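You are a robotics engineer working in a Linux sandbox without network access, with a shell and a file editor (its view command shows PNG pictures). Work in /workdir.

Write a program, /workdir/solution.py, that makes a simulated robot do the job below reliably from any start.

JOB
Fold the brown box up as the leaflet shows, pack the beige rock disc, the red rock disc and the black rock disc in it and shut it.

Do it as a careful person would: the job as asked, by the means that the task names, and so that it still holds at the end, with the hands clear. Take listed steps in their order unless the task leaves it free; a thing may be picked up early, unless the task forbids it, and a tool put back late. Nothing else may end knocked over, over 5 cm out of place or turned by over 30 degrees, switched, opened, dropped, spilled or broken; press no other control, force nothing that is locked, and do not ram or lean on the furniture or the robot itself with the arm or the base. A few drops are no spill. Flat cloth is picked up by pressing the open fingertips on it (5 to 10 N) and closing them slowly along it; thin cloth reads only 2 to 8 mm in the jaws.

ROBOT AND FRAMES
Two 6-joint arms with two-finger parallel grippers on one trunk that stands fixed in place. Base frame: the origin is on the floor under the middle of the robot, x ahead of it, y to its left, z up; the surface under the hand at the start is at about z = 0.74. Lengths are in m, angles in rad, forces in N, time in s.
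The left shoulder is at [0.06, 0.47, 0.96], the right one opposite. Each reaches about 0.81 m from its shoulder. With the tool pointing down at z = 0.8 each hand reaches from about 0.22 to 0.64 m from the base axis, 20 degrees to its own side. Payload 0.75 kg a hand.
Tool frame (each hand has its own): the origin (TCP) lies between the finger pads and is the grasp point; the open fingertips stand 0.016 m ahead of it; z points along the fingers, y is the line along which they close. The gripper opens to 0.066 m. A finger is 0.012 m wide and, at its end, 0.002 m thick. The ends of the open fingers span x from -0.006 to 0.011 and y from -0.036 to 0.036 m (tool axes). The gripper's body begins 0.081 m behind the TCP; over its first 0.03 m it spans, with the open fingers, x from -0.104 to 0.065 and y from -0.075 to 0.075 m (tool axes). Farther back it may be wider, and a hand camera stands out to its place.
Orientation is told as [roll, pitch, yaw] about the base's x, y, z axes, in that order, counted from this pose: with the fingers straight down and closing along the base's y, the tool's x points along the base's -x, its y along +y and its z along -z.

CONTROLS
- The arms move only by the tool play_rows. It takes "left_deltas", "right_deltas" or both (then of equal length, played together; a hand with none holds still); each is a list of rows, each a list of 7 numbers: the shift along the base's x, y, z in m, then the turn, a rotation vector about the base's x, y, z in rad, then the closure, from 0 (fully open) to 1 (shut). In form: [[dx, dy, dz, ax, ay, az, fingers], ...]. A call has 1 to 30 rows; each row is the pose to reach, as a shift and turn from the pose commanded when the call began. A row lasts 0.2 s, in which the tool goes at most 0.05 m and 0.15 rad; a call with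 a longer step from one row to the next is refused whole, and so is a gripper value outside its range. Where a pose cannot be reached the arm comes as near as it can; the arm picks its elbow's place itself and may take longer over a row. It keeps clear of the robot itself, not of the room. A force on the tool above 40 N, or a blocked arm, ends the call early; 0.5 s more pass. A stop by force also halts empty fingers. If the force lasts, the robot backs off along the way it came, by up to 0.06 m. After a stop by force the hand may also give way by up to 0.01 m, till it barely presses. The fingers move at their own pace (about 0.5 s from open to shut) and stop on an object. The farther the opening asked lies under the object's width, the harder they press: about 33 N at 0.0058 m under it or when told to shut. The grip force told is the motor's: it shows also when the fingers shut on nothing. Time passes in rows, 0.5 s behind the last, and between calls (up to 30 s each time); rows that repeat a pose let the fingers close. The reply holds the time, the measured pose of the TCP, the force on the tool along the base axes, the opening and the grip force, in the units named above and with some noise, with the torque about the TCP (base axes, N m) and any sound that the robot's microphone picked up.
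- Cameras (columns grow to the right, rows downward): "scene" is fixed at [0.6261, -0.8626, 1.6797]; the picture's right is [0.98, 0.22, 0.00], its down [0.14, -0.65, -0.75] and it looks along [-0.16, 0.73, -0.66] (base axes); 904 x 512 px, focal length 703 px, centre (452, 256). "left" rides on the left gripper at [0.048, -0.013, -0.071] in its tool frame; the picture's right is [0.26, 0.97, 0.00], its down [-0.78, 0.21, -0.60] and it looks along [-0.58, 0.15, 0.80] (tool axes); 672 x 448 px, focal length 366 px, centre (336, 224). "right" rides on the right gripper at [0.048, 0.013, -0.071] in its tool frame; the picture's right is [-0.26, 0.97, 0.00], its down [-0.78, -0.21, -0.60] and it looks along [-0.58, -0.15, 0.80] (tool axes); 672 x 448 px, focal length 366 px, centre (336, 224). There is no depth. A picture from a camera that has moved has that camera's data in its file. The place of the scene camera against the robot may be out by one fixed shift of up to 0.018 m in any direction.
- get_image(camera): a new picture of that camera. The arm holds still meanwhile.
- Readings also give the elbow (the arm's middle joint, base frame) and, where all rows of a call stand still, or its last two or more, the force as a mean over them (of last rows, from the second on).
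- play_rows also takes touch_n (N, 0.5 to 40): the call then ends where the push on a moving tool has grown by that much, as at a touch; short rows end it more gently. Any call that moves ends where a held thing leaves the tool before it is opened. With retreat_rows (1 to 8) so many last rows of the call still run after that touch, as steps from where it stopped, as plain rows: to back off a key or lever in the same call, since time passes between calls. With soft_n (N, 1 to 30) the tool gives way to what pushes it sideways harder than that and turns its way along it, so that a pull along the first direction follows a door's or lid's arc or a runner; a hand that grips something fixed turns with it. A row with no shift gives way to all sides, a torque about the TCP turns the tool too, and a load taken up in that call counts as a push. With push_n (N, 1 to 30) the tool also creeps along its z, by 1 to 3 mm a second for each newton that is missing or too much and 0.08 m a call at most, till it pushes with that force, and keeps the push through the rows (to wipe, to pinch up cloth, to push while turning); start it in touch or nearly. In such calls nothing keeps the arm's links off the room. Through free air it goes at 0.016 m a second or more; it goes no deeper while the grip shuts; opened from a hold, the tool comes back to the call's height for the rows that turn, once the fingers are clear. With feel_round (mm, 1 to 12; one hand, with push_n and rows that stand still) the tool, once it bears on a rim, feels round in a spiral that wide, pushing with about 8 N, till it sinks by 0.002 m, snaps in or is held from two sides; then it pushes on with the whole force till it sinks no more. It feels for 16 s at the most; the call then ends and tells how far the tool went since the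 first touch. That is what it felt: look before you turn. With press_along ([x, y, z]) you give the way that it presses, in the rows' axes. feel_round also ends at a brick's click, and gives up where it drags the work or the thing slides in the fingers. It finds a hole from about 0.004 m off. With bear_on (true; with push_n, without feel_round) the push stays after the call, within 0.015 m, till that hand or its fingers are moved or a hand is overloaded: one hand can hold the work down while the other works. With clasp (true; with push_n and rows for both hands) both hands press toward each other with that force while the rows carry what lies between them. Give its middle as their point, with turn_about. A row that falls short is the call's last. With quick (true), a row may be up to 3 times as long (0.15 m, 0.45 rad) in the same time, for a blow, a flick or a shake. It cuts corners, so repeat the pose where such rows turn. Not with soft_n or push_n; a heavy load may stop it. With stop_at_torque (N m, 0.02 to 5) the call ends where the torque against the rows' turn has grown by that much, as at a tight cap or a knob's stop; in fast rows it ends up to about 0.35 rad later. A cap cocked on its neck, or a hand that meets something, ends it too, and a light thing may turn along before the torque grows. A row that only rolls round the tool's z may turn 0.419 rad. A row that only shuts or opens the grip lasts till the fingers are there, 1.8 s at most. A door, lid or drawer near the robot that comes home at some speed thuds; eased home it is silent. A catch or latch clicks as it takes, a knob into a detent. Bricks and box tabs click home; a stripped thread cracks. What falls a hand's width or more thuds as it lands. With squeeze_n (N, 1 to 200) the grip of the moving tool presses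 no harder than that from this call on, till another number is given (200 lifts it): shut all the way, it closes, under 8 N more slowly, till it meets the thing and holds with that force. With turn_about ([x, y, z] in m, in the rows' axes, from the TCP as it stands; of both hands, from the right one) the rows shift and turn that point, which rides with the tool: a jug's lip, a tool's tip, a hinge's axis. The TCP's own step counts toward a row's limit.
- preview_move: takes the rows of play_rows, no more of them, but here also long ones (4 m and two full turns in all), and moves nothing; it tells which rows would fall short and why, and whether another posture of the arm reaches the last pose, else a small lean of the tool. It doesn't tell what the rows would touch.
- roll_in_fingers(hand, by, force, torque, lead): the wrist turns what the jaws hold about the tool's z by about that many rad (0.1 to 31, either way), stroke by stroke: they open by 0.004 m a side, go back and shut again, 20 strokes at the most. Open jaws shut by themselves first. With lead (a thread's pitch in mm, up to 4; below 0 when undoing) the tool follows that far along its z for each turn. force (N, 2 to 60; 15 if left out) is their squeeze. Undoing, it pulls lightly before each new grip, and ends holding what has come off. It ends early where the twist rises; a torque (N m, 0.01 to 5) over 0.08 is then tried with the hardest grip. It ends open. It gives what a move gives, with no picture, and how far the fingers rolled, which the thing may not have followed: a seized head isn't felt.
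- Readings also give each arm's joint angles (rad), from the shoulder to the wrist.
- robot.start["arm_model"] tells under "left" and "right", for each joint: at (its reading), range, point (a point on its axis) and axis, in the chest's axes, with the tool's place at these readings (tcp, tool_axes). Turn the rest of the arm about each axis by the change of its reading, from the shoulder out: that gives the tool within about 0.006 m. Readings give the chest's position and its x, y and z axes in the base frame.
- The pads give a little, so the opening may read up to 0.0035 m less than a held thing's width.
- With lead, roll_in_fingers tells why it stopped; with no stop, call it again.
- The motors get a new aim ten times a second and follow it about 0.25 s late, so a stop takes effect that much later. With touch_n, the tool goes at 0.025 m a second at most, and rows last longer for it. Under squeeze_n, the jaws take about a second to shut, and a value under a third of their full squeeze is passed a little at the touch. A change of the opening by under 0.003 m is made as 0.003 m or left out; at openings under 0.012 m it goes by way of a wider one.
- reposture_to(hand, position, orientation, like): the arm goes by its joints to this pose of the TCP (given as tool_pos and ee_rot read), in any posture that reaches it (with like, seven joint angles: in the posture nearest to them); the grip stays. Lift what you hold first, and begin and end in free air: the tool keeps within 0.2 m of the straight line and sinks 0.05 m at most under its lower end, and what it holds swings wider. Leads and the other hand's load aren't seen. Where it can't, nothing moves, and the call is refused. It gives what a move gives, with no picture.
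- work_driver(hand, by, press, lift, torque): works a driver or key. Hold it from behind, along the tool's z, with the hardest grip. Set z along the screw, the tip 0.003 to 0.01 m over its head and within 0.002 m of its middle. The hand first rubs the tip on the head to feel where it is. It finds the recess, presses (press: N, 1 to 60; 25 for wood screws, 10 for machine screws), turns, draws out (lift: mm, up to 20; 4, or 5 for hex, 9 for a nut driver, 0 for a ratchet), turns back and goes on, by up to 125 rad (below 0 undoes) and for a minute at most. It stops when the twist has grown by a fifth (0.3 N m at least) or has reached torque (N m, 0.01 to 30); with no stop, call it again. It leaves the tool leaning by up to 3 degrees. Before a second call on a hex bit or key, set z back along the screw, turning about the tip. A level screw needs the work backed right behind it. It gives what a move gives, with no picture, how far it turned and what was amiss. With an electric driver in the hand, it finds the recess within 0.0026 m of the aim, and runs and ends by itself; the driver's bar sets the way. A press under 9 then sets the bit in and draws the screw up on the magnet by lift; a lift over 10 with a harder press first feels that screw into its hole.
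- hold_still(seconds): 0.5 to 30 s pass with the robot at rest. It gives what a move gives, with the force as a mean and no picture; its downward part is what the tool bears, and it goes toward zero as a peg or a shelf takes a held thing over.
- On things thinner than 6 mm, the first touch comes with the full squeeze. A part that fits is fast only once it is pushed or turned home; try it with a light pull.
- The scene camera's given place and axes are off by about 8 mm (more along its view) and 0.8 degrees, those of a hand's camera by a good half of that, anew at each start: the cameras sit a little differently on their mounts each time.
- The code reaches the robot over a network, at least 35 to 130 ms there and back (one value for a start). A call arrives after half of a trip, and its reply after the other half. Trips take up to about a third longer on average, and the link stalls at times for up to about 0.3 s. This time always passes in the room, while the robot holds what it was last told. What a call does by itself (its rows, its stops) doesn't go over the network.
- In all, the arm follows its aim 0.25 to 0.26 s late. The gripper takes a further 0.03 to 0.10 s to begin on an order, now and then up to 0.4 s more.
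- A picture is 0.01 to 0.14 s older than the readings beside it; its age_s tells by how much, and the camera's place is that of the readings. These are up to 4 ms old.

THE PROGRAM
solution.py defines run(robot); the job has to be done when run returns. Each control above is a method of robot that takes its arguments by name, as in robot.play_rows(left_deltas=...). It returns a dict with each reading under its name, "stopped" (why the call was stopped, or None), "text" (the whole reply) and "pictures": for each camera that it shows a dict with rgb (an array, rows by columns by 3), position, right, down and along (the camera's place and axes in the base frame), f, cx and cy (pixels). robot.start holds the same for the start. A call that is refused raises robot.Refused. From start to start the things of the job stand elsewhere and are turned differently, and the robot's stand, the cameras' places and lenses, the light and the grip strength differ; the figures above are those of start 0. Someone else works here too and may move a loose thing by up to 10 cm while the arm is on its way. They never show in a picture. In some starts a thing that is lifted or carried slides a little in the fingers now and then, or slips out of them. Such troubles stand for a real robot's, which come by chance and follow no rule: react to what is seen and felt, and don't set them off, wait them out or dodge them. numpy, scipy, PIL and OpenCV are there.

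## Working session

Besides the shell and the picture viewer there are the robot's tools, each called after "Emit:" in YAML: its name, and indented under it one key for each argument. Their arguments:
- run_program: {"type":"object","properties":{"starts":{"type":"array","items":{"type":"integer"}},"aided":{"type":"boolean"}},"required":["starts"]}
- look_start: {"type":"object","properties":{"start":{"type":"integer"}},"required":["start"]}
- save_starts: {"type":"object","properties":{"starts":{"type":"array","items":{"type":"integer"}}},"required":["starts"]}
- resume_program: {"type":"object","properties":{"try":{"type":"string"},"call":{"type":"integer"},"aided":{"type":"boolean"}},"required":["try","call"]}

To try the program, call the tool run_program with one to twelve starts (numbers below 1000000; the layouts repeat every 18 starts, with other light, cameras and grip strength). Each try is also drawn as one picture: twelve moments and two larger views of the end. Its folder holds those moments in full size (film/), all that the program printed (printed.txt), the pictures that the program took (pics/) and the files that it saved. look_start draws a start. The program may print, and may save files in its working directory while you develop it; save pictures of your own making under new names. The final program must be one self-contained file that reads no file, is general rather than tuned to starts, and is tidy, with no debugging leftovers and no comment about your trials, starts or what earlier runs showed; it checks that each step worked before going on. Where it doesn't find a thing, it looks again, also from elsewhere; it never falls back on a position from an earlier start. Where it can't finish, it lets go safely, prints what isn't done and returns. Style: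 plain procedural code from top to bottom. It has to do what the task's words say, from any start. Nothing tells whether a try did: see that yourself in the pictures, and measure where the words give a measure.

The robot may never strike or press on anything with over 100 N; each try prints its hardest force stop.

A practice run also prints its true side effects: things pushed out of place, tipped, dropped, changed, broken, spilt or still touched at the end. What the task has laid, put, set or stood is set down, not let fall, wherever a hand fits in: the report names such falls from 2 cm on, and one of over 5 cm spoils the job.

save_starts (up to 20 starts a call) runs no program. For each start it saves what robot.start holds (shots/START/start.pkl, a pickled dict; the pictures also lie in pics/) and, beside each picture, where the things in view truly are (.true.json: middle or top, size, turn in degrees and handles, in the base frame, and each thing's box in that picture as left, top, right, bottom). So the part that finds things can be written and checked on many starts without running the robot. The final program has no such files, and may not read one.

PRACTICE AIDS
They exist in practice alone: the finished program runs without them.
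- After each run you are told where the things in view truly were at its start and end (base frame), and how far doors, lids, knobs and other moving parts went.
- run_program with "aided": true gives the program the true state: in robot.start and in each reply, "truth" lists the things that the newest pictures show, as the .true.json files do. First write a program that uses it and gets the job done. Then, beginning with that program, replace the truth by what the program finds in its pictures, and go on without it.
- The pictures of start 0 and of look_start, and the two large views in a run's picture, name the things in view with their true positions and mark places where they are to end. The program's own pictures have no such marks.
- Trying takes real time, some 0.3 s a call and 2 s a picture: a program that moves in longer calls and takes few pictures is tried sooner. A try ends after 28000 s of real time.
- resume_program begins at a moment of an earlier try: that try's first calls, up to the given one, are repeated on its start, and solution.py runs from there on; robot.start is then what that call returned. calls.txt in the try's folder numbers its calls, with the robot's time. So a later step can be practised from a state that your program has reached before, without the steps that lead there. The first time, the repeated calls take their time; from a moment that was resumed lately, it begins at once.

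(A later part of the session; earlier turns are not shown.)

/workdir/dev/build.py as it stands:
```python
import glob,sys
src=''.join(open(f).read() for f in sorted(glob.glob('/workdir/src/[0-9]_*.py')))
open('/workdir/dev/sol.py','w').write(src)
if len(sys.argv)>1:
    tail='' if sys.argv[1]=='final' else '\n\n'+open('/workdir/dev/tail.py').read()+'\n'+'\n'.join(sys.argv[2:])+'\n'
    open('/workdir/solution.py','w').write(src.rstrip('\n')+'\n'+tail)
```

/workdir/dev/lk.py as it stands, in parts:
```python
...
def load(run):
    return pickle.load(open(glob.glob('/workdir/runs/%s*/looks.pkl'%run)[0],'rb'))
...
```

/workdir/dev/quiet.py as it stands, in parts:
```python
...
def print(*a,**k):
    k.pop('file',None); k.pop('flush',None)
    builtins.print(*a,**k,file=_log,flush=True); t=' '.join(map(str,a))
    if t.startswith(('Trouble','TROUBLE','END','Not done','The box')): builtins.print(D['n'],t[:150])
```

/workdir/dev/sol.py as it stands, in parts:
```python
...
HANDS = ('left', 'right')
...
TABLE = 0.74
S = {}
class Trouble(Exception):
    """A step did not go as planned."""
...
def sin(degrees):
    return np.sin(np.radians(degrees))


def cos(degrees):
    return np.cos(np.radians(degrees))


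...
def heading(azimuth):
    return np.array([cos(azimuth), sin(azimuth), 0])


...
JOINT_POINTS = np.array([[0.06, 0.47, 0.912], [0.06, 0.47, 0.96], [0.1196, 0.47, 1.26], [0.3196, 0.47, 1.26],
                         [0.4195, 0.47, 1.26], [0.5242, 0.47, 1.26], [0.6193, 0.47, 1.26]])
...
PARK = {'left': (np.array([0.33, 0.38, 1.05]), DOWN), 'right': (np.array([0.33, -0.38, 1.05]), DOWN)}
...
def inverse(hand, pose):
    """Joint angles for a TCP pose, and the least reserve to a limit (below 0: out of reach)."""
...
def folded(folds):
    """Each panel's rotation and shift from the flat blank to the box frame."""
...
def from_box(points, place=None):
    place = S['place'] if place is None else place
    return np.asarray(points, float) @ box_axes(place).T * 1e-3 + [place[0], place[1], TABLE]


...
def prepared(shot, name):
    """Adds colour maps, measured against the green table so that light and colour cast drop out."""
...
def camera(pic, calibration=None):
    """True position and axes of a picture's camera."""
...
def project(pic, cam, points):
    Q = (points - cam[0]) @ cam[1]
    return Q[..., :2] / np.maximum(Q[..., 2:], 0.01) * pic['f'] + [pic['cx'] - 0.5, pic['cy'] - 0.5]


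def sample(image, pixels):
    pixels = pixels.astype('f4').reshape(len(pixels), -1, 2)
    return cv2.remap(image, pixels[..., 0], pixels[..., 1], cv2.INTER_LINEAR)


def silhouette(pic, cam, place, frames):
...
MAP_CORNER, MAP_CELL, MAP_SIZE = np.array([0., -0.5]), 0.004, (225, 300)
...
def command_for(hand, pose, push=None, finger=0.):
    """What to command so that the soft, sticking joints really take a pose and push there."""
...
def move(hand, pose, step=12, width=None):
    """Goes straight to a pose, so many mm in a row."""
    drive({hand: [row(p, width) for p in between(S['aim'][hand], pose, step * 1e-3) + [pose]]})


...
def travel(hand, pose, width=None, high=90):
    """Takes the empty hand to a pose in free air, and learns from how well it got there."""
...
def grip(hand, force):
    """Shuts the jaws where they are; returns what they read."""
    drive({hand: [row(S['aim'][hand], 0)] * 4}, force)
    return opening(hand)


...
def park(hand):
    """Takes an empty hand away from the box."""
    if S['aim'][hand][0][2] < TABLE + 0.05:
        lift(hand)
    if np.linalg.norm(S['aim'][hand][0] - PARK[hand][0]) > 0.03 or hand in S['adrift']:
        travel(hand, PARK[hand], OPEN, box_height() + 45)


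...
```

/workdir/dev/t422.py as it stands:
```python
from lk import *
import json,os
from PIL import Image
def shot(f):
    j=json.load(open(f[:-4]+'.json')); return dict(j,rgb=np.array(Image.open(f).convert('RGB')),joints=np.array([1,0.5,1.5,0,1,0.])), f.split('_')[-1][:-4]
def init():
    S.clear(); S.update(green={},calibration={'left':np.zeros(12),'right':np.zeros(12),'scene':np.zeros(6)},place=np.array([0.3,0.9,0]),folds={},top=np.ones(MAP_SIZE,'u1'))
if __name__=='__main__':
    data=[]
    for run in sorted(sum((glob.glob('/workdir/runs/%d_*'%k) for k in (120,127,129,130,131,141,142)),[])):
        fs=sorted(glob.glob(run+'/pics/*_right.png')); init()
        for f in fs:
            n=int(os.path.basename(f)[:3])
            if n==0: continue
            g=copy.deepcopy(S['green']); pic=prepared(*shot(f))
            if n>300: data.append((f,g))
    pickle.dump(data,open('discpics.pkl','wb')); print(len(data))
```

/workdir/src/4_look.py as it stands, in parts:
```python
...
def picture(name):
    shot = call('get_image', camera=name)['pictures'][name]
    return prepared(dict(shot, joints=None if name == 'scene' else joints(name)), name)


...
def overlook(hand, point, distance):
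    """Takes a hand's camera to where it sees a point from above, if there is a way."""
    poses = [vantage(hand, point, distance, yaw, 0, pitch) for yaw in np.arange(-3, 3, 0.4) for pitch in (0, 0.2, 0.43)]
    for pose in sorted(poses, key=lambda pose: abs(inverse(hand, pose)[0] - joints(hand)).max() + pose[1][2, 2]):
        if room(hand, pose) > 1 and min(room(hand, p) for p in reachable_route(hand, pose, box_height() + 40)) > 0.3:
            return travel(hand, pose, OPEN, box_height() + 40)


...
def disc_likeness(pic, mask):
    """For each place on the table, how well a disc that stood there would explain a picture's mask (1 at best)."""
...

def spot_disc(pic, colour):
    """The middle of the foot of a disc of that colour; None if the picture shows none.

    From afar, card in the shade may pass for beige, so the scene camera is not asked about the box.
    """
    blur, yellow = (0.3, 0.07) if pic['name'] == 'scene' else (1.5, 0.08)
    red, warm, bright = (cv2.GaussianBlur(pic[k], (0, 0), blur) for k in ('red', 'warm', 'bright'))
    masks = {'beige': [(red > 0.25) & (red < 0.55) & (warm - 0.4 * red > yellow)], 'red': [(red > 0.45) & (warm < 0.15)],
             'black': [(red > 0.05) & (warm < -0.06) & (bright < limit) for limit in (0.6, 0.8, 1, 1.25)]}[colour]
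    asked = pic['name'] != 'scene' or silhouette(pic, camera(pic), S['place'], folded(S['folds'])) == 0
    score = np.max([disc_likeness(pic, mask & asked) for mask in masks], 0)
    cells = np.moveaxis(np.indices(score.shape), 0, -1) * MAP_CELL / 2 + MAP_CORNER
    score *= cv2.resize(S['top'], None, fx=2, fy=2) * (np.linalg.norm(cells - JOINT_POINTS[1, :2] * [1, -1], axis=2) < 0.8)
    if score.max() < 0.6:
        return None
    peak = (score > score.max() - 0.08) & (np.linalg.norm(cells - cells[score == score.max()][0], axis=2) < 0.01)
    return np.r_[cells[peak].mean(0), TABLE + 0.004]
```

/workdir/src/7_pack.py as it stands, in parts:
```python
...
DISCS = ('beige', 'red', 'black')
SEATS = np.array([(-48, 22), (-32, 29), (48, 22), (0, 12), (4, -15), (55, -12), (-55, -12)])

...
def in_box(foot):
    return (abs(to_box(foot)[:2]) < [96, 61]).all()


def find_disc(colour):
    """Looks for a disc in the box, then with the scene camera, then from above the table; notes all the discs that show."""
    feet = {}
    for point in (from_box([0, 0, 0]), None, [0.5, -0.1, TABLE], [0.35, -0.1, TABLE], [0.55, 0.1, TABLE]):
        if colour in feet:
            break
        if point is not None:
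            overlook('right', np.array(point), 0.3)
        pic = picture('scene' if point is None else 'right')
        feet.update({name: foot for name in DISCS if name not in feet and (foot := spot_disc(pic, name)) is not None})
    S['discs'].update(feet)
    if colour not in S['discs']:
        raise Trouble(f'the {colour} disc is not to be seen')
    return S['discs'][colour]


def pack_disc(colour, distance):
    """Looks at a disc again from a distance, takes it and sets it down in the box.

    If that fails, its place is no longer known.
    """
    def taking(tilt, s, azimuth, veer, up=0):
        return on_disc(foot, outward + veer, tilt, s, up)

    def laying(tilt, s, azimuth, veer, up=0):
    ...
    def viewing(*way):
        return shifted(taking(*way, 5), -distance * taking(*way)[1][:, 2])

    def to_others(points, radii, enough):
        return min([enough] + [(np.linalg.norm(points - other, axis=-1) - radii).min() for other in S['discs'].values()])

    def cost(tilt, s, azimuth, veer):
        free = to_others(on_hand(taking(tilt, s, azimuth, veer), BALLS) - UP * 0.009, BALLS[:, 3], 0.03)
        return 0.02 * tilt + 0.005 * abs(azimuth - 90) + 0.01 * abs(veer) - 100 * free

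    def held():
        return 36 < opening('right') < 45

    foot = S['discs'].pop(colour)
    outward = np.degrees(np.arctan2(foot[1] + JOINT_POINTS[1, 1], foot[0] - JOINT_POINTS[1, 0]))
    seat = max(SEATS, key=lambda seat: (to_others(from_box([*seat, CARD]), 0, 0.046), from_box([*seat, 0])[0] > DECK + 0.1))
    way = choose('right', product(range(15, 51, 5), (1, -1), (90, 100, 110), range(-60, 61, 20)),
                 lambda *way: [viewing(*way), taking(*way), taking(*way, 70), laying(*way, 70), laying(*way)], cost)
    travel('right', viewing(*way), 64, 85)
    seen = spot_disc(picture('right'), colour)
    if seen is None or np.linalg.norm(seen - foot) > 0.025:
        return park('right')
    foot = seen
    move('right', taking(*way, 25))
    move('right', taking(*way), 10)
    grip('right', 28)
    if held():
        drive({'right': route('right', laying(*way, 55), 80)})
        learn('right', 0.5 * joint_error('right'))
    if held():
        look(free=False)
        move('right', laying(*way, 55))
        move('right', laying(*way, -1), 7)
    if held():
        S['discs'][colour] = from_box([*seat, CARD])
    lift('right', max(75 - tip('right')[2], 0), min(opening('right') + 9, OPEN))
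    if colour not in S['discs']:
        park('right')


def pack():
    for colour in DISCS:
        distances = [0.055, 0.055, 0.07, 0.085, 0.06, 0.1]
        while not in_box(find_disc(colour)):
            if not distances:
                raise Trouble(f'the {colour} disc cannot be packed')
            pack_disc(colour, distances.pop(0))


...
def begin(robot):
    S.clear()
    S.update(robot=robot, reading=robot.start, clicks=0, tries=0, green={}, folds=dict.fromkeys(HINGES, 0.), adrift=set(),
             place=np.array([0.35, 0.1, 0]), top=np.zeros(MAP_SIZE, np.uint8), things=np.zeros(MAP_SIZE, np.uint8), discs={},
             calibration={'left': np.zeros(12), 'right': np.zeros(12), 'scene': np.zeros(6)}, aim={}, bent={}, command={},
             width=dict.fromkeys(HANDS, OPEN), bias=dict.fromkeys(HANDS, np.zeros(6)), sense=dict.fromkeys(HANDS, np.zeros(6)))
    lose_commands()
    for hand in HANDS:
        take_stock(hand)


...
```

```bash
cd /workdir/dev; cat > t425.py <<'E'
from t422 import *
from multiprocessing import Pool
cv2.setNumThreads(1)
lettering = cv2.getStructuringElement(cv2.MORPH_ELLIPSE, (11, 11))
radius = np.hypot(*(np.indices((31, 31)) - 15)) * 2
inside, around = radius < 21, (radius > 21) & (radius < 29)
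K=inside / inside.sum() - around / around.sum()
cells = np.moveaxis(np.indices((450,600)), 0, -1)[100:380,80:400] * 0.002 + MAP_CORNER
def one(a):
    f,g=a; init(); S['green']=g; pic=prepared(*shot(f)); scene=pic['name']=='scene'
    px=[project(pic,camera(pic),np.dstack([cells,np.full(cells.shape[:2],TABLE+h)])) for h in (0.004,0.022)]
    red, warm, bright = (cv2.GaussianBlur(pic[k], (0, 0), 0.3 if scene else 1.5) for k in ('red', 'warm', 'bright'))
    M={'b0':(red > 0.25) & (red < 0.55) & (warm - 0.4 * red > (0.07 if scene else 0.08)),'r0':(red > 0.45) & (warm < 0.15)}
    for y in (-0.04,0,0.04,0.08,0.12): M['b%+.2f'%y]=(red>0.15)&(red+warm>0.35)&(warm-0.4*red>y)
    for t in (0.3,0.38,0.46): M['r%.2f'%t]=(red>t)&(warm-0.4*red<-0.06)
    for b in (0.6,0.8,1,1.25): M['k%.2f'%b]=(red > 0.05) & (warm < -0.06) & (bright < b)
    for b in (0.6,0.8,1,1.25): M['n%.2f'%b]=(red-warm > 0.1) & (red+warm < 0.25) & (bright < b)
    out={}
    for k,m in M.items():
        s=cv2.filter2D(np.minimum(*[cv2.morphologyEx(sample(m.astype('f4'),p),cv2.MORPH_CLOSE,lettering) for p in px]),-1,K)
        i=np.unravel_index(s.argmax(),s.shape); best=s.max(); s[max(i[0]-20,0):i[0]+20,max(i[1]-20,0):i[1]+20]=0; j=np.unravel_index(s.argmax(),s.shape)
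        out[k]=(best,cells[i],px[1][i],s.max(),px[1][j])
    return f,out
if __name__=='__main__':
    pickle.dump(Pool(2).map(one,pickle.load(open('discpics.pkl','rb'))),open('discscores.pkl','wb'))
E
time python3 t425.py; cat > t426.py <<'E'
import pickle,numpy as np
R=pickle.load(open('discscores.pkl','rb')); bins=np.arange(0.3,1.01,0.05)
print('      ',' '.join('%4.2f'%b for b in bins[:-1]))
for cam in ('right','scene'):
    print(cam)
    for k in R[0][1]:
        print('%-6s'%k,' '.join('%4d'%n for n in np.histogram([o[k][0] for f,o in R if cam in f],bins)[0]),' second max %.2f'%max(o[k][3] for f,o in R if cam in f))
E
python3 t426.py
```

```text
       0.30 0.35 0.40 0.45 0.50 0.55 0.60 0.65 0.70 0.75 0.80 0.85 0.90 0.95
right
b0        9    3    2    6    2   10    3    5   37   76   43   16   23    1  second max 0.78
r0        0    1    0    2    0    0    1    2    3   14   31   55   62    6  second max 0.02
b-0.04    1    2   74   48   39   22    9   11    8    2    5   12   23    5  second max 0.64
b+0.00    0    3   66   45   44   28   11    9    4    5    6   15   21    4  second max 0.63
b+0.04    1    3    5   21   44   45   40   28   17    7   13   16   15    4  second max 0.71
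b+0.08   11    3    2    7    1    6    5   10   38   75   43   18   23    1  second max 0.78
b+0.12    1    1    0    1    0    2    6   10   12   32   76   56   15    1  second max 0.65
r0.30     2    3    1    0    2    1    0    1    2    1   17   31  108   14  second max 0.49
r0.38     0    1    0    0    2    0    0    1    3    6   19   38   99    8  second max 0.00
r0.46     0    1    0    2    0    0    1    2    5   12   28   50   70    6  second max 0.00
k0.60    12   28   38   79   44   11   13    5    3    2    3    3    4    0  second max 0.52
k0.80     6   15   31   52   34    8    8   11   19   24   14   28   23    4  second max 0.63
k1.00     9   16   27   47   39    8   10   15   16   22   16   29   26    1  second max 0.63
k1.25     7   19   26   58   56   24   17   16   20   28   10    4    4    0  second max 0.63
n0.60     0    0   50  115   76   32   31    6    8    3    4    3    2    1  second max 0.56
n0.80     0    0   27   82   55   25   28    5    8   13   27   31   30    0  second max 0.64
n1.00     0    0   22   93   54   39   37   13    4    9   12   36   12    0  second max 0.64
n1.25     0    0   22  117   75   26   38    6    3    4   13   20    7    0  second max 0.67
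scene
b0        1    2    1    1    1    5   25   24   29   15   10    5    0    0  second max 0.64
r0        3    2    1    1    3    1    1    5    3   24   27   37    8    0  second max 0.00
b-0.04    0    3   57   13   11   10    2    0    0    0    2    6   15    1  second max 0.64
b+0.00    0    3   54   16   15    6    2    0    0    3    3    9    9    0  second max 0.63
b+0.04    0    0    1    3   16   33   31   10    4    3    8    8    2    0  second max 0.66
b+0.08    0    0    0    0    0    3   18   27   33   19   13    6    0    0  second max 0.64
b+0.12    1    3    4    8   15   12    9   11   20   21    8    2    0    0  second max 0.52
r0.30     0    3    2    2    0    2    3    1    5    9   13   15   55    7  second max 0.12
r0.38     1    3    2    1    1    1    3    1    5    4   22   44   28    1  second max 0.00
r0.46     3    2    0    2    2    2    1    4    5   25   32   29    9    0  second max 0.00
k0.60     0   16   56   18   15    4    3    1    1    0    0    0    0    0  second max 0.48
k0.80     0    0    0    0    0    2    7    6    7    5   22   29   42    0  second max 0.63
k1.00     0    0    0    0    0    2    4    7    9    4    2   19   71    2  second max 0.74
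k1.25     0    0    3    9   15   14   15   23   16   14   11    0    0    0  second max 0.65
n0.60     0   10   61   23   17    5    2    1    1    0    0    0    0    0  second max 0.53
n0.80     0    0    0    0    0    0    3    2    5    6   21   32   51    0  second max 0.67
n1.00     0    0    0    0    0    0    0    3    5    9   13   13   75    2  second max 0.66
n1.25     0    0    4    6   16   13   17   17    9   18   19    1    0    0  second max 0.62
real	0m41.883s
user	1m18.810s
sys	0m1.040s
```

```bash
cd /workdir/dev; cat > t427.py <<'E'
import pickle,numpy as np,cv2,sys
R=pickle.load(open('discscores.pkl','rb')); keys=sys.argv[1].split(','); lo,hi=map(float,sys.argv[2:4]); T=[]
for f,o in R:
    k=max(keys,key=lambda k:o[k][0]); k2=max(keys,key=lambda k:o[k][3])
    for sc,p,tag in ((o[k][0],o[k][2],''),(o[k2][3],o[k2][4],'*')):
        if lo<sc<hi:
            w=60 if 'scene' in f else 170
            t=cv2.resize(cv2.getRectSubPix(cv2.imread(f),(w,w),tuple(map(float,p))),(100,100),interpolation=cv2.INTER_AREA)
            cv2.putText(t,'%.2f%s%s'%(sc,f[-9],tag),(2,12),0,0.42,(255,0,255),1); cv2.putText(t,f[23:26]+' '+f[-13:-10],(2,96),0,0.35,(0,255,255),1); T.append((sc,t))
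T=[t for s,t in sorted(T,key=lambda x:-x[0])]; print(len(T)); T=T[::1+(len(T)-1)//162]; T+=[T[0]*0]*(-len(T)%18)
cv2.imwrite('/workdir/'+sys.argv[4],np.vstack([np.hstack(T[i:i+18]) for i in range(0,len(T),18)]))
E
python3 t427.py b+0.04,b+0.08,b+0.12 0.62 0.79 v.png; python3 t427.py k0.60,k0.80,k1.00,k1.25 0.58 0.78 v2.png
```

```text
120
88
```

View /workdir/v.png

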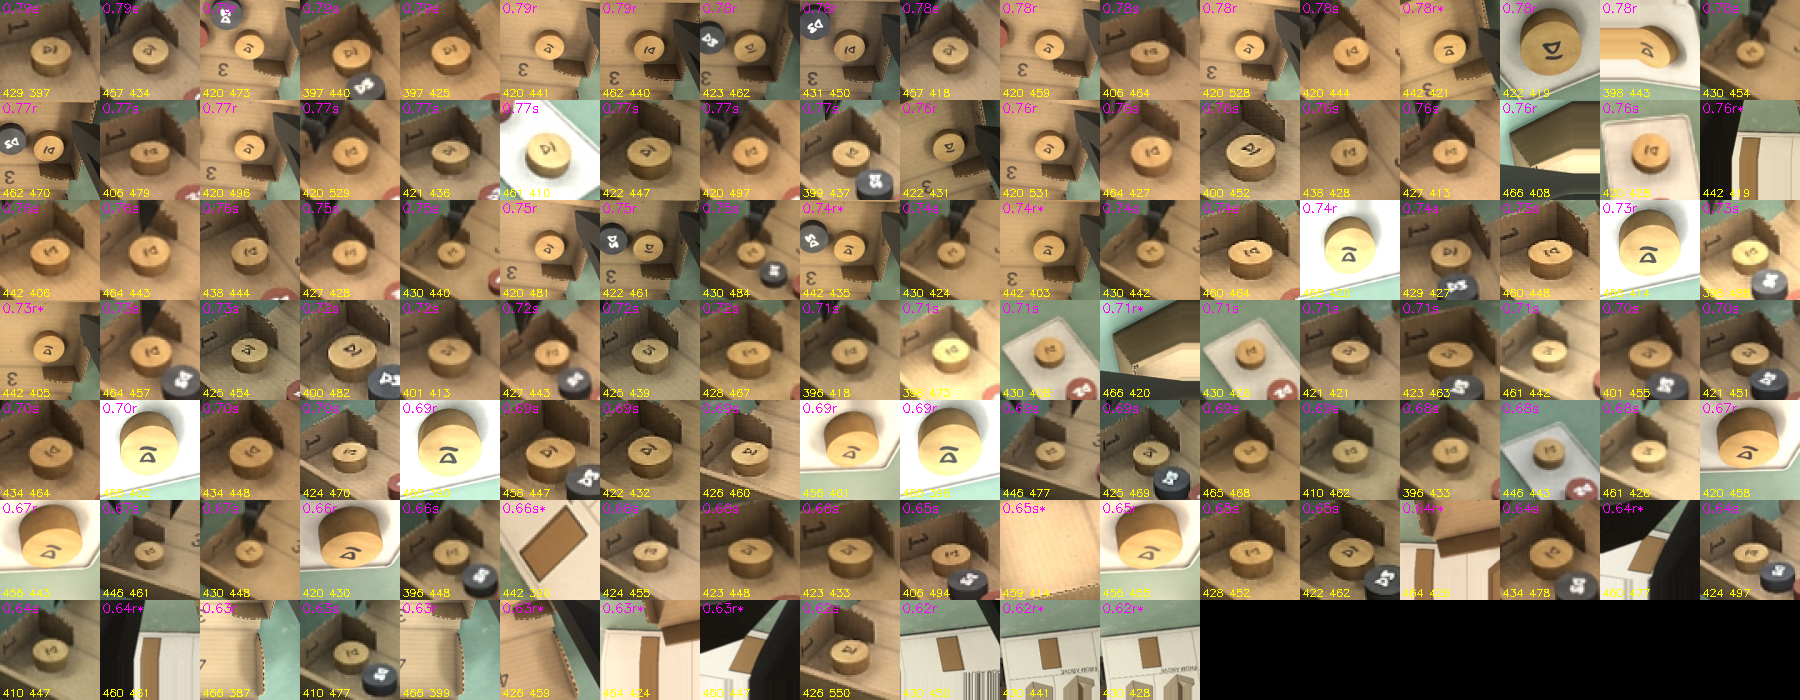

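View /workdir/v2.png

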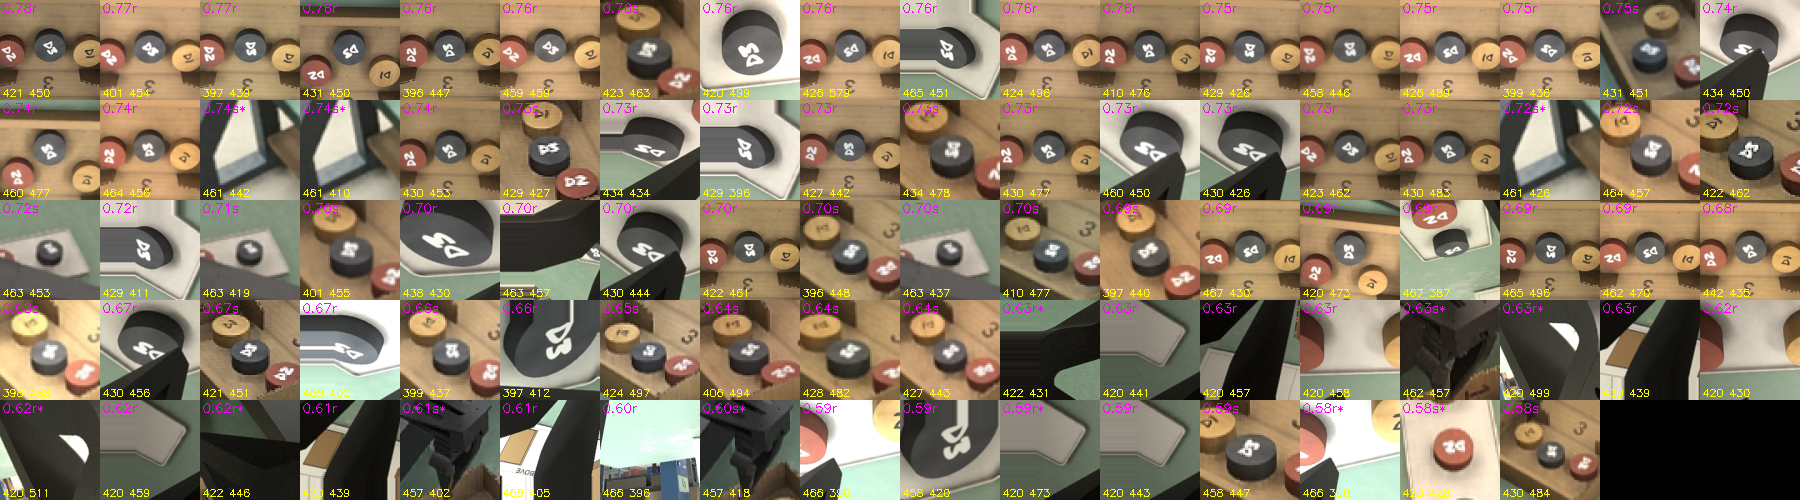

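```bash
cd /workdir/dev; python3 - <<'E'
s=open('t425.py').read()
s=s.replace("cells = np","""x, y = (np.indices((33, 33)) - 16) * 2
rr=np.hypot(x,y); KS=[rr<21]+[(rr > 24) & (rr < 32) & (x * cos(a) + y * sin(a) > 0.7 * rr) for a in range(0, 360, 45)]
def strict(m):
    sh=[cv2.filter2D(m,-1,k/k.sum()) for k in KS]; return sh[0]-np.max(sh[1:],0)
cells = np""",1)
s=s.replace("s=cv2.filter2D(np.minimum(","s=strict(np.minimum(").replace("for p in px]),-1,K)","for p in px]))")
s=s.replace("(-0.04,0,0.04,0.08,0.12)","(0,0.04,0.08,0.12,0.16)").replace("'discscores.pkl'","'discscores2.pkl'")
open('t428.py','w').write(s)
E
time python3 t428.py; cp discscores.pkl discscores1.pkl; cp discscores2.pkl discscores.pkl; python3 t426.py; python3 t427.py b+0.04,b+0.08,b+0.12 0.45 0.7 v.png; python3 t427.py k0.60,k0.80,k1.00,k1.25 0.42 0.68 v2.png; python3 -c "
import cv2,numpy as np
cv2.imwrite('/workdir/v.png',np.vstack([cv2.imread('/workdir/v.png'),cv2.imread('/workdir/v2.png')]))"
```

```text
       0.30 0.35 0.40 0.45 0.50 0.55 0.60 0.65 0.70 0.75 0.80 0.85 0.90 0.95
right
b0       23   21   19   25   18   12   11    8    6    8   20   13   17   10  second max 0.54
r0        0    1    0    2    0    0    1    2    3   14   26   45   56   27  second max 0.02
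b+0.00    8    4    0    3    5    1    8    9    4    4    8   15   17   10  second max 0.60
b+0.04   36   47   36   13    7    6    5    9    2    4   11   21   13    9  second max 0.74
b+0.08   23   21   18   26   17   12   13   13    7    7   20   15   17   10  second max 0.71
b+0.12    1    0    1    1    2    2    7   10   12   32   63   57   20    4  second max 0.66
b+0.16    7    5    5    8    3    5    4    7    3    4    1    0    1    0  second max 0.22
r0.30     2    1    1    1    1    1    0    0    3    1   13   25   61   68  second max 0.47
r0.38     0    1    0    0    2    0    0    1    3    6   16   33   60   53  second max 0.00
r0.46     0    1    0    2    0    0    1    2    5   12   25   50   53   26  second max 0.00
k0.60    42   35   17    9    7    8    9    5    3    2    3    2    4    1  second max 0.43
k0.80    26   24   12    9    6    3    6    9   18   24   17   19   22   14  second max 0.57
k1.00    28   21   12   10    7    6    7   12   14   20   14   19   23   21  second max 0.59
k1.25    39   30   21   14    7   11    9   18   17   24    8    5    1    5  second max 0.63
n0.60    17   26   24   12    5    3    5    5    5    1    4    1    5    1  second max 0.44
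n0.80    17   20   15    7    6    1    4    2    5   10   20   25   22   21  second max 0.52
n1.00    24   28   21    4    7    6    3    5    9    5    8   20   15   12  second max 0.53
n1.25    36   39   29    9   10    4    5    4    0    4   12   19    7    2  second max 0.53
scene
b0       13   11   12    8    7    8    6    6    6   13    8    5    2    0  second max 0.50
r0        3    2    1    1    3    1    1    5    3   22   29   29   16    0  second max 0.00
b+0.00    3    0    0    0    8    0    0    0    0    3    3    8    9    1  second max 0.54
b+0.04   24   19   14    6    8    4    1    1    2    4    8    8    2    0  second max 0.58
b+0.08    7   13    3    9   12    6    8    5   18    8   14    5    3    0  second max 0.43
b+0.12    5    4    7    6   15    9    8   11   17   13    9    6    4    0  second max 0.35
b+0.16    6    2    0    3    4    0    2    0    0    0    0    0    0    0  second max 0.19
r0.30     0    3    2    2    0    2    2    1    3    7    8   14   32   41  second max 0.12
r0.38     1    3    2    1    1    1    3    0    3    5   16   36   33   12  second max 0.00
r0.46     3    2    0    2    2    2    1    4    5   25   31   26   13    0  second max 0.00
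k0.60     3    6    8    4    2    1    0    1    1    0    0    0    0    0  second max 0.38
k0.80     1    0    0    0    0    2    4    6    7    4   23   21   42    8  second max 0.55
k1.00     3    0    0    0    0    2    6    6    8    1    1    7   28   58  second max 0.65
k1.25     2    2   10    9    6   14   12   11   10    7    6   14    6    0  second max 0.60
n0.60     9    6    7    4    1    1    0    1    1    0    0    0    0    0  second max 0.42
n0.80     0    1    0    0    0    0    0    2    4    7   15   34   41   14  second max 0.47
n1.00     3    0    0    0    0    0    2    3    5    6    8    6   27   60  second max 0.64
n1.25     9    5    9    5    7   13    3    9    6   10   15   13    6    0  second max 0.52
85
80
real	3m14.064s
user	6m16.013s
sys	0m0.544s
```

View /workdir/v.png

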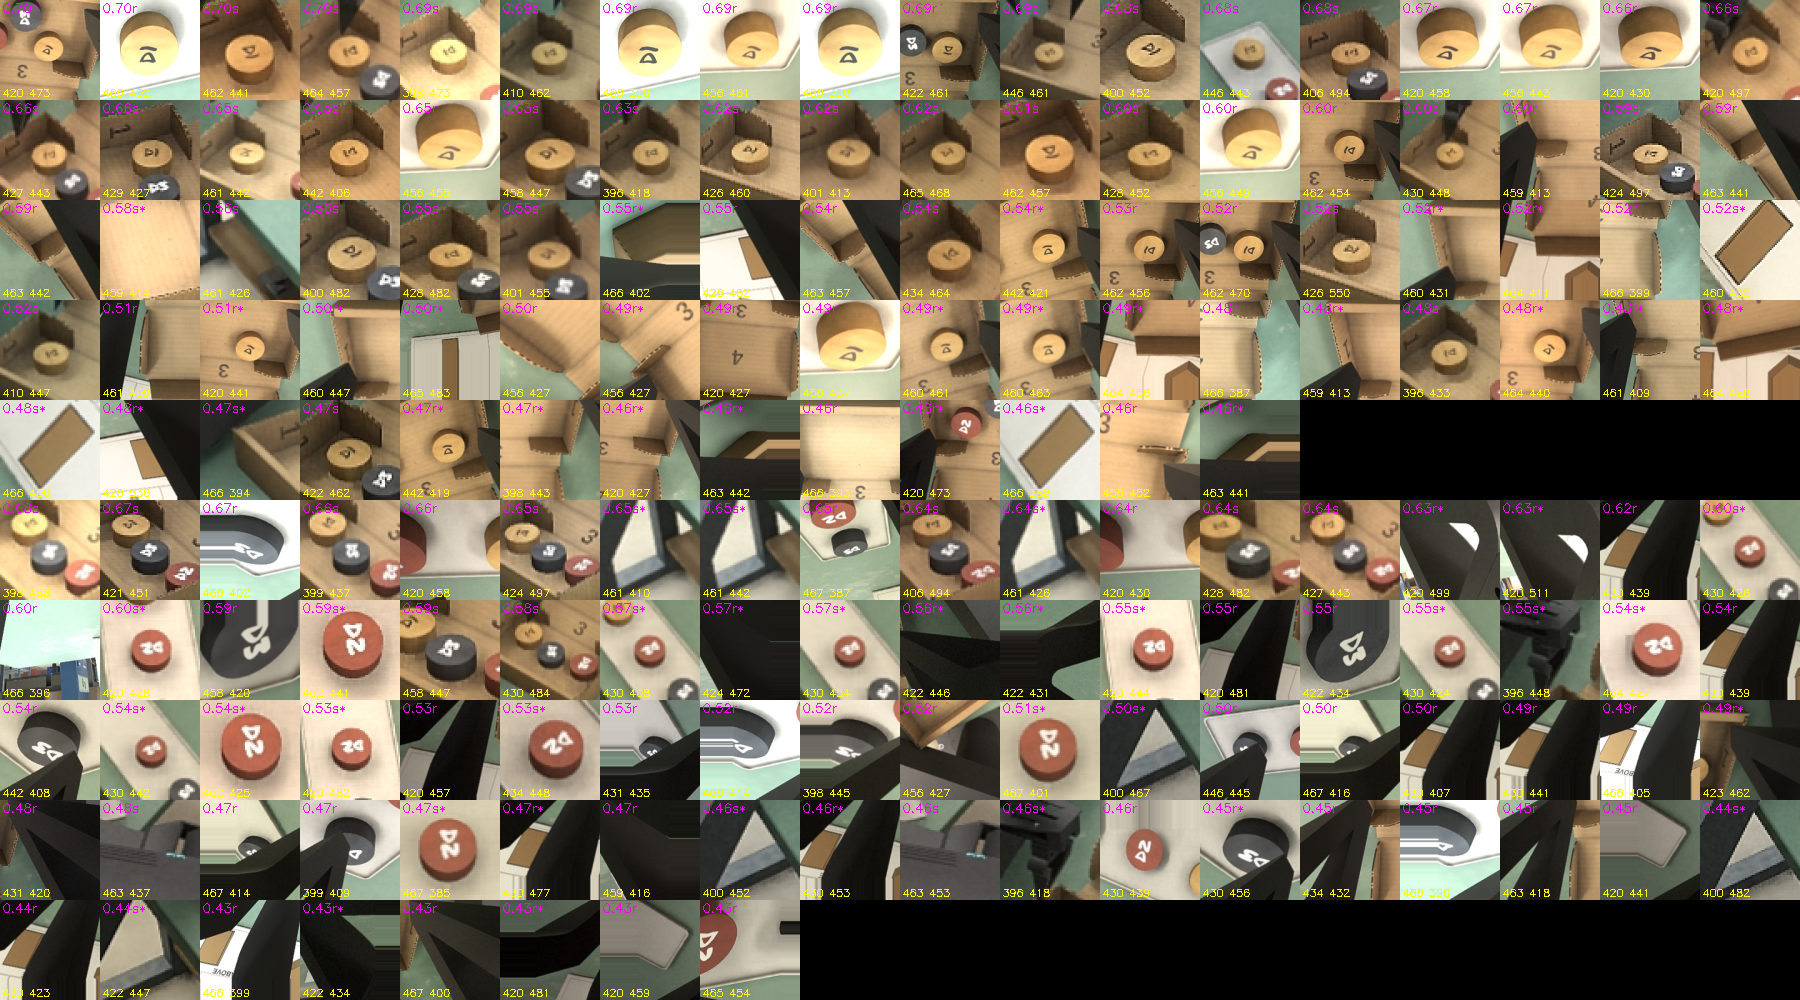

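```bash
cd /workdir; python3 - <<'E'
p='src/4_look.py'
s=open(p).read()
old=s[s.index("def spot_disc(pic, colour):"):]
new='''def spot_disc(pic, colour):
    """The middle of the foot of a disc of that colour; None if the picture shows none.

    Card in the shade may pass for beige, so the box is searched only from near, and only for a disc that has been lifted.
    A poor likeness will do where the disc is thought to be; it takes a better one where it has been sought in vain.
    """
    near, box = pic['name'] != 'scene', silhouette(pic, camera(pic), S['place'], folded(S['folds'])) > 0
    red, warm, bright = (cv2.GaussianBlur(pic[k], (0, 0), 1.5 if near else 0.3) for k in ('red', 'warm', 'bright'))
    yellow = warm - 0.4 * red
    masks = {'beige': [(red > 0.05) & (red + warm > 0.35) & (yellow > limit + 0.08 * box) for limit in (0, 0.04)],
             'red': [(red > limit) & (yellow < -0.06) for limit in (0.3, 0.45)],
             'black': [(red - warm > 0.1) & (red + warm < 0.25) & (bright < limit) for limit in (0.6, 0.8, 1, 1.25)]}[colour]
    score = np.max([disc_likeness(pic, mask if near and colour in S['lifted'] else mask & ~box) for mask in masks], 0)
    cells = np.moveaxis(np.indices(score.shape), 0, -1) * MAP_CELL / 2 + MAP_CORNER

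    def around(point, radius):
        return np.linalg.norm(cells - point[:2], axis=2) < radius

    if colour in S['discs']:
        score += 0.18 * around(S['discs'][colour], 0.04)
    score -= 0.08 * sum(around(foot, 0.02) for name, foot in S['in vain'] if name == colour)
    score *= cv2.resize(S['top'], None, fx=2, fy=2) * around(JOINT_POINTS[1] * [1, -1, 1], 0.8)
    if score.max() < 0.72 - 0.03 * S['tries']:
        return None
    peak = (score > score.max() - 0.08) & around(cells[score == score.max()][0], 0.01)
    return np.r_[cells[peak].mean(0), TABLE + 0.004]


'''
open(p,'w').write(s.replace(old,new))

p='src/7_pack.py'
s=open(p).read()
old=s[s.index("def find_disc(colour):"):s.index("def pack_disc")]
new='''def disc_pictures():
    """Pictures into the box, by the scene camera with the right arm here and there, and from all over the table."""
    if S['lifted']:
        overlook('right', from_box([0, 0, 0]), 0.3)
        yield picture('right')
    yield picture('scene')
    park('right')
    yield picture('scene')
    for spot in LOOKOUTS:
        overlook('right', np.r_[spot, TABLE], 0.3 - 0.01 * S['tries'])
        yield picture('right')


def find_disc(colour):
    """Looks until a disc shows, and notes the others that do. If it does not show, it is where it was last seen or put."""
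    sought = {name for name in DISCS if name == colour or name not in S['discs'] or not in_box(S['discs'][name])}
    for pic in disc_pictures():
        feet = {name: foot for name in sought if (foot := spot_disc(pic, name)) is not None}
        S['discs'].update(feet)
        if colour in feet:
            break
    if colour not in S['discs']:
        raise Trouble(f'the {colour} disc is not to be seen')
    return S['discs'][colour]


'''
s=s.replace(old,new)
s=s.replace("SEATS = np.array([","LOOKOUTS = ((0.58, -0.2), (0.56, -0.03), (0.43, -0.1), (0.43, -0.27), (0.55, -0.36), (0.68, -0.15), (0.3, -0.15), (0.52, 0.1))\nSEATS = np.array([")
s=s.replace("""    travel('right', viewing(*way), 64, 85)
    seen = spot_disc(picture('right'), colour)
    if seen is None or np.linalg.norm(seen - foot) > 0.025:
        return park('right')
    foot = seen
    move('right', taking(*way, 25))
    move('right', taking(*way), 10)
    grip('right', 28)
    if held():
""","""    travel('right', viewing(*way), 64, 85)
    seen = spot_disc(picture('right'), colour)
    del S['discs'][colour]
    if seen is None or np.linalg.norm(seen - foot) > 0.025:
        S['in vain'].append((colour, foot))
        return park('right')
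    foot = seen
    move('right', taking(*way, 25))
    move('right', taking(*way), 10)
    grip('right', 28)
    if held():
        S['lifted'].add(colour)
""")
s=s.replace("    foot = S['discs'].pop(colour)\n","    foot, others = S['discs'][colour], [other for name, other in S['discs'].items() if name != colour]\n")
s=s.replace("for other in S['discs'].values()])","for other in others])")
s=s.replace("""def pack():
    for colour""","""def pack():
    S['in vain'] = []
    for colour""")
s=s.replace("adrift=set(),\n","adrift=set(),\n").replace("things=np.zeros(MAP_SIZE, np.uint8), discs={},\n             calibration","things=np.zeros(MAP_SIZE, np.uint8),\n             discs={}, lifted=set(), aim={}, bent={}, command={},\n             calibration").replace("'scene': np.zeros(6)}, aim={}, bent={}, command={},","'scene': np.zeros(6)},")
open(p,'w').write(s)
E
python3 dev/build.py; sed -n '/^def begin/,/^# The steps/p' src/7_pack.py; cd dev; cat > t429.py <<'E'
from lk import *
import traceback,collections
from multiprocessing import Pool
def drive(paths,squeeze=None):
    for hand,path in paths.items():
        for k,r in enumerate(path):
            D['at']=(k,len(path),inverse(hand,r[:2]),inverse(hand,S['aim'][hand])[0]); sol.command_for(hand,r[:2])
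D={}
sol.drive=drive; sol.picture=lambda n:None; sol.look=lambda *a,**k:None; sol.opening=lambda h:40; sol.joint_error=lambda h:np.zeros(6)
def one(seed):
    g=np.random.default_rng(seed); foot=np.array([g.uniform(0.41,0.68),g.uniform(-0.32,0.03),0.744])
    S.clear(); S.update(place=np.array([g.uniform(.29,.34),g.uniform(.065,.145),np.radians(g.uniform(-33,-19))]),aim=dict(PARK),bent={h:inverse(h,PARK[h])[0] for h in HANDS},adrift=set(),lifted=set(),tries=0,
      calibration={h:np.zeros(12) for h in HANDS},bias=dict.fromkeys(HANDS,np.zeros(6)),sense=dict.fromkeys(HANDS,np.zeros(6)),folds={},discs={'red':foot}); S['in vain']=[]
    a=g.uniform(0,360)
    if seed%3==0: S['discs']['black']=foot+0.08*heading(a)
    if seed%3==1: S['discs'].update(black=foot+0.08*heading(a),beige=from_box([-48,22,2]))
    if seed%3==2: S['discs'].update(black=from_box([48,22,2]),beige=from_box([-48,22,2]))
    sol.spot_disc=lambda p,c:foot+np.r_[g.normal(0,0.004,2),0]
    try: pack_disc('red',0.055); return 'ok',None
    except Trouble as e:
        return str(e)+' @ '+traceback.extract_tb(e.__traceback__)[1].line[:50],(foot.round(2).tolist(),S['place'].round(3).tolist(),seed%3,str(np.round(D['at'][2][0],2).tolist()),round(D['at'][2][1],3),D['at'][:2]) if 'at' in D else None
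if __name__=='__main__':
    R=Pool(2).map(one,range(int(sys.argv[1]))); print(collections.Counter(r[0] for r in R))
    for r in [r for r in R if r[0]!='ok'][:14]: print(r[0][-40:],r[1])
E
time python3 t429.py 150
```

```text
def begin(robot):
    S.clear()
    S.update(robot=robot, reading=robot.start, clicks=0, tries=0, green={}, folds=dict.fromkeys(HINGES, 0.), adrift=set(),
             place=np.array([0.35, 0.1, 0]), top=np.zeros(MAP_SIZE, np.uint8), things=np.zeros(MAP_SIZE, np.uint8),
             discs={}, lifted=set(), aim={}, bent={}, command={},
             calibration={'left': np.zeros(12), 'right': np.zeros(12), 'scene': np.zeros(6)},
             width=dict.fromkeys(HANDS, OPEN), bias=dict.fromkeys(HANDS, np.zeros(6)), sense=dict.fromkeys(HANDS, np.zeros(6)))
    lose_commands()
    for hand in HANDS:
        take_stock(hand)


# The steps, each with the hinges that it may move and the states in which it may leave them if it is broken off.multiprocessing.pool.RemoteTraceback: 
"""
Traceback (most recent call last):
  File "/workdir/dev/t429.py", line 19, in one
    try: pack_disc('red',0.055); return 'ok',None
         ~~~~~~~~~^^^^^^^^^^^^^
  File "/workdir/dev/sol.py", line 1579, in pack_disc
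    lift('right', max(75 - tip('right')[2], 0), min(opening('right') + 9, OPEN))
                           ~~~^^^^^^^^^
  File "/workdir/dev/sol.py", line 281, in tip
    p, R = tool(hand)
           ~~~~^^^^^^
  File "/workdir/dev/sol.py", line 169, in tool
    return forward(hand, joints(hand) + S['calibration'][hand][:6])[:2]
                         ~~~~~~^^^^^^
  File "/workdir/dev/sol.py", line 164, in joints
    return np.array(S['reading'][hand + '_joint angles'])[[0, 1, 3, 4, 5, 6]]
                    ~^^^^^^^^^^^
KeyError: 'reading'
"""

The above exception was the direct cause of the following exception:

Traceback (most recent call last):
  File "/workdir/dev/t429.py", line 23, in <module>
    R=Pool(2).map(one,range(int(sys.argv[1]))); print(collections.Counter(r[0] for r in R))
KeyError: 'reading'

real	0m6.177s
user	0m9.904s
sys	0m0.190s
```

```bash
cd /workdir/dev; sed -i "s/^sol.drive=drive;/sol.tool=lambda h:S['aim'][h]; sol.drive=drive;/" t429.py; time python3 t429.py 150
```

```text
Counter({'ok': 141, "the right arm has no room to work here @ way = choose('right', product(range(15, 51, 5), (1": 9})
se('right', product(range(15, 51, 5), (1 ([0.64, -0.02, 0.74], [0.331, 0.086, -0.557], 1, '[1.22, 1.0, 0.73, -0.04, 1.15, 0.15]', np.float64(0.217), (9, 10))
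se('right', product(range(15, 51, 5), (1 ([0.64, -0.01, 0.74], [0.328, 0.068, -0.564], 1, '[1.09, 1.02, 0.69, 0.04, 1.17, -0.14]', np.float64(0.185), (9, 10))
se('right', product(range(15, 51, 5), (1 ([0.67, -0.05, 0.74], [0.296, 0.131, -0.368], 2, '[1.0, 0.86, 1.05, 0.09, 0.8, -0.21]', np.float64(0.364), (9, 10))
se('right', product(range(15, 51, 5), (1 ([0.63, 0.02, 0.74], [0.324, 0.123, -0.557], 1, '[1.13, 1.02, 0.73, -0.0, 0.95, 0.0]', np.float64(0.202), (9, 10))
se('right', product(range(15, 51, 5), (1 ([0.68, -0.02, 0.74], [0.301, 0.143, -0.476], 1, '[1.21, 1.04, 0.69, -0.06, 0.98, 0.13]', np.float64(0.178), (9, 10))
se('right', product(range(15, 51, 5), (1 ([0.66, -0.02, 0.74], [0.294, 0.088, -0.555], 2, '[1.11, 1.02, 0.76, -0.05, 0.84, 0.1]', np.float64(0.202), (9, 10))
se('right', product(range(15, 51, 5), (1 ([0.66, 0.01, 0.74], [0.304, 0.082, -0.446], 1, '[1.22, 0.98, 0.78, -0.04, 1.03, 0.12]', np.float64(0.238), (9, 10))
se('right', product(range(15, 51, 5), (1 ([0.61, 0.03, 0.74], [0.29, 0.079, -0.444], 0, '[1.12, 0.88, 0.98, 0.01, 0.93, -0.03]', np.float64(0.341), (9, 10))
se('right', product(range(15, 51, 5), (1 ([0.68, -0.05, 0.74], [0.322, 0.109, -0.386], 0, '[1.15, 0.97, 0.78, 0.02, 1.13, -0.08]', np.float64(0.247), (9, 10))
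real	1m17.361s
user	2m30.823s
sys	0m0.068s
```

```bash
cd /workdir; n=$(grep -n hold_still runs/162_start465/calls.txt | tail -2 | head -1 | cut -d: -f1); sed -n "$((n-16)),$((n+12))p" runs/162_start465/calls.txt | tr '\n' ';'; echo; for k in 428 431 451 454; do cat runs/162_start465/pics/${k}_right.json; echo; done; python3 - <<'E'
import cv2,numpy as np
def im(s,n,crop=None):
    a=cv2.imread(f'/workdir/runs/162_start{s}/pics/{n}.png')
    a=cv2.resize(a,(450,300),interpolation=cv2.INTER_AREA); cv2.putText(a,f'{s} {n}',(3,15),0,0.5,(0,255,255)); return a
rows=[[im(465,n) for n in ('429_scene','431_right','448_scene','454_right')]]
cv2.imwrite('/workdir/v.png',np.vstack([np.hstack(r) for r in rows]))
E
```

```text
387 810.8 s get_image;388 815.1 s play_rows;389 817.5 s play_rows;390 817.5 s get_image;391 817.6 s get_image;392 820.6 s play_rows;393 820.7 s get_image;394 821.0 s get_image;395 825.1 s play_rows;396 825.1 s get_image;397 826.6 s play_rows;398 827.9 s play_rows;399 830.1 s play_rows;400 832.2 s play_rows;401 834.9 s play_rows;402 836.7 s play_rows;403 837.8 s hold_still;404 838.9 s play_rows;405 840.1 s play_rows;406 841.0 s play_rows;407 841.8 s reposture_to;408 843.2 s play_rows;409 845.0 s play_rows;410 845.9 s play_rows;411 846.7 s reposture_to;412 850.9 s play_rows;413 850.9 s get_image;414 851.0 s get_image;415 854.9 s play_rows;
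{"position": [0.2639, -0.024, 1.0116], "right": [-0.8407, 0.5372, 0.068], "down": [0.4684, 0.6585, 0.5891], "along": [0.2717, 0.5271, -0.8052], "f": 365.5, "cx": 336.0, "cy": 224.0, "age_s": 0.014}
{"position": [0.4686, -0.2312, 0.8798], "right": [-0.0808, 0.9855, 0.1489], "down": [0.6613, -0.0588, 0.7478], "along": [0.7457, 0.1589, -0.647], "f": 365.5, "cx": 336.0, "cy": 224.0, "age_s": 0.043}
{"position": [0.2594, -0.0237, 1.0116], "right": [-0.8474, 0.5255, 0.0758], "down": [0.4652, 0.6659, 0.5833], "along": [0.2561, 0.5295, -0.8086], "f": 365.5, "cx": 336.0, "cy": 224.0, "age_s": 0.013}
{"position": [0.4683, -0.229, 0.8801], "right": [-0.0873, 0.9844, 0.1532], "down": [0.6608, -0.0578, 0.7483], "along": [0.7455, 0.1665, -0.6454], "f": 365.5, "cx": 336.0, "cy": 224.0, "age_s": 0.013}
```

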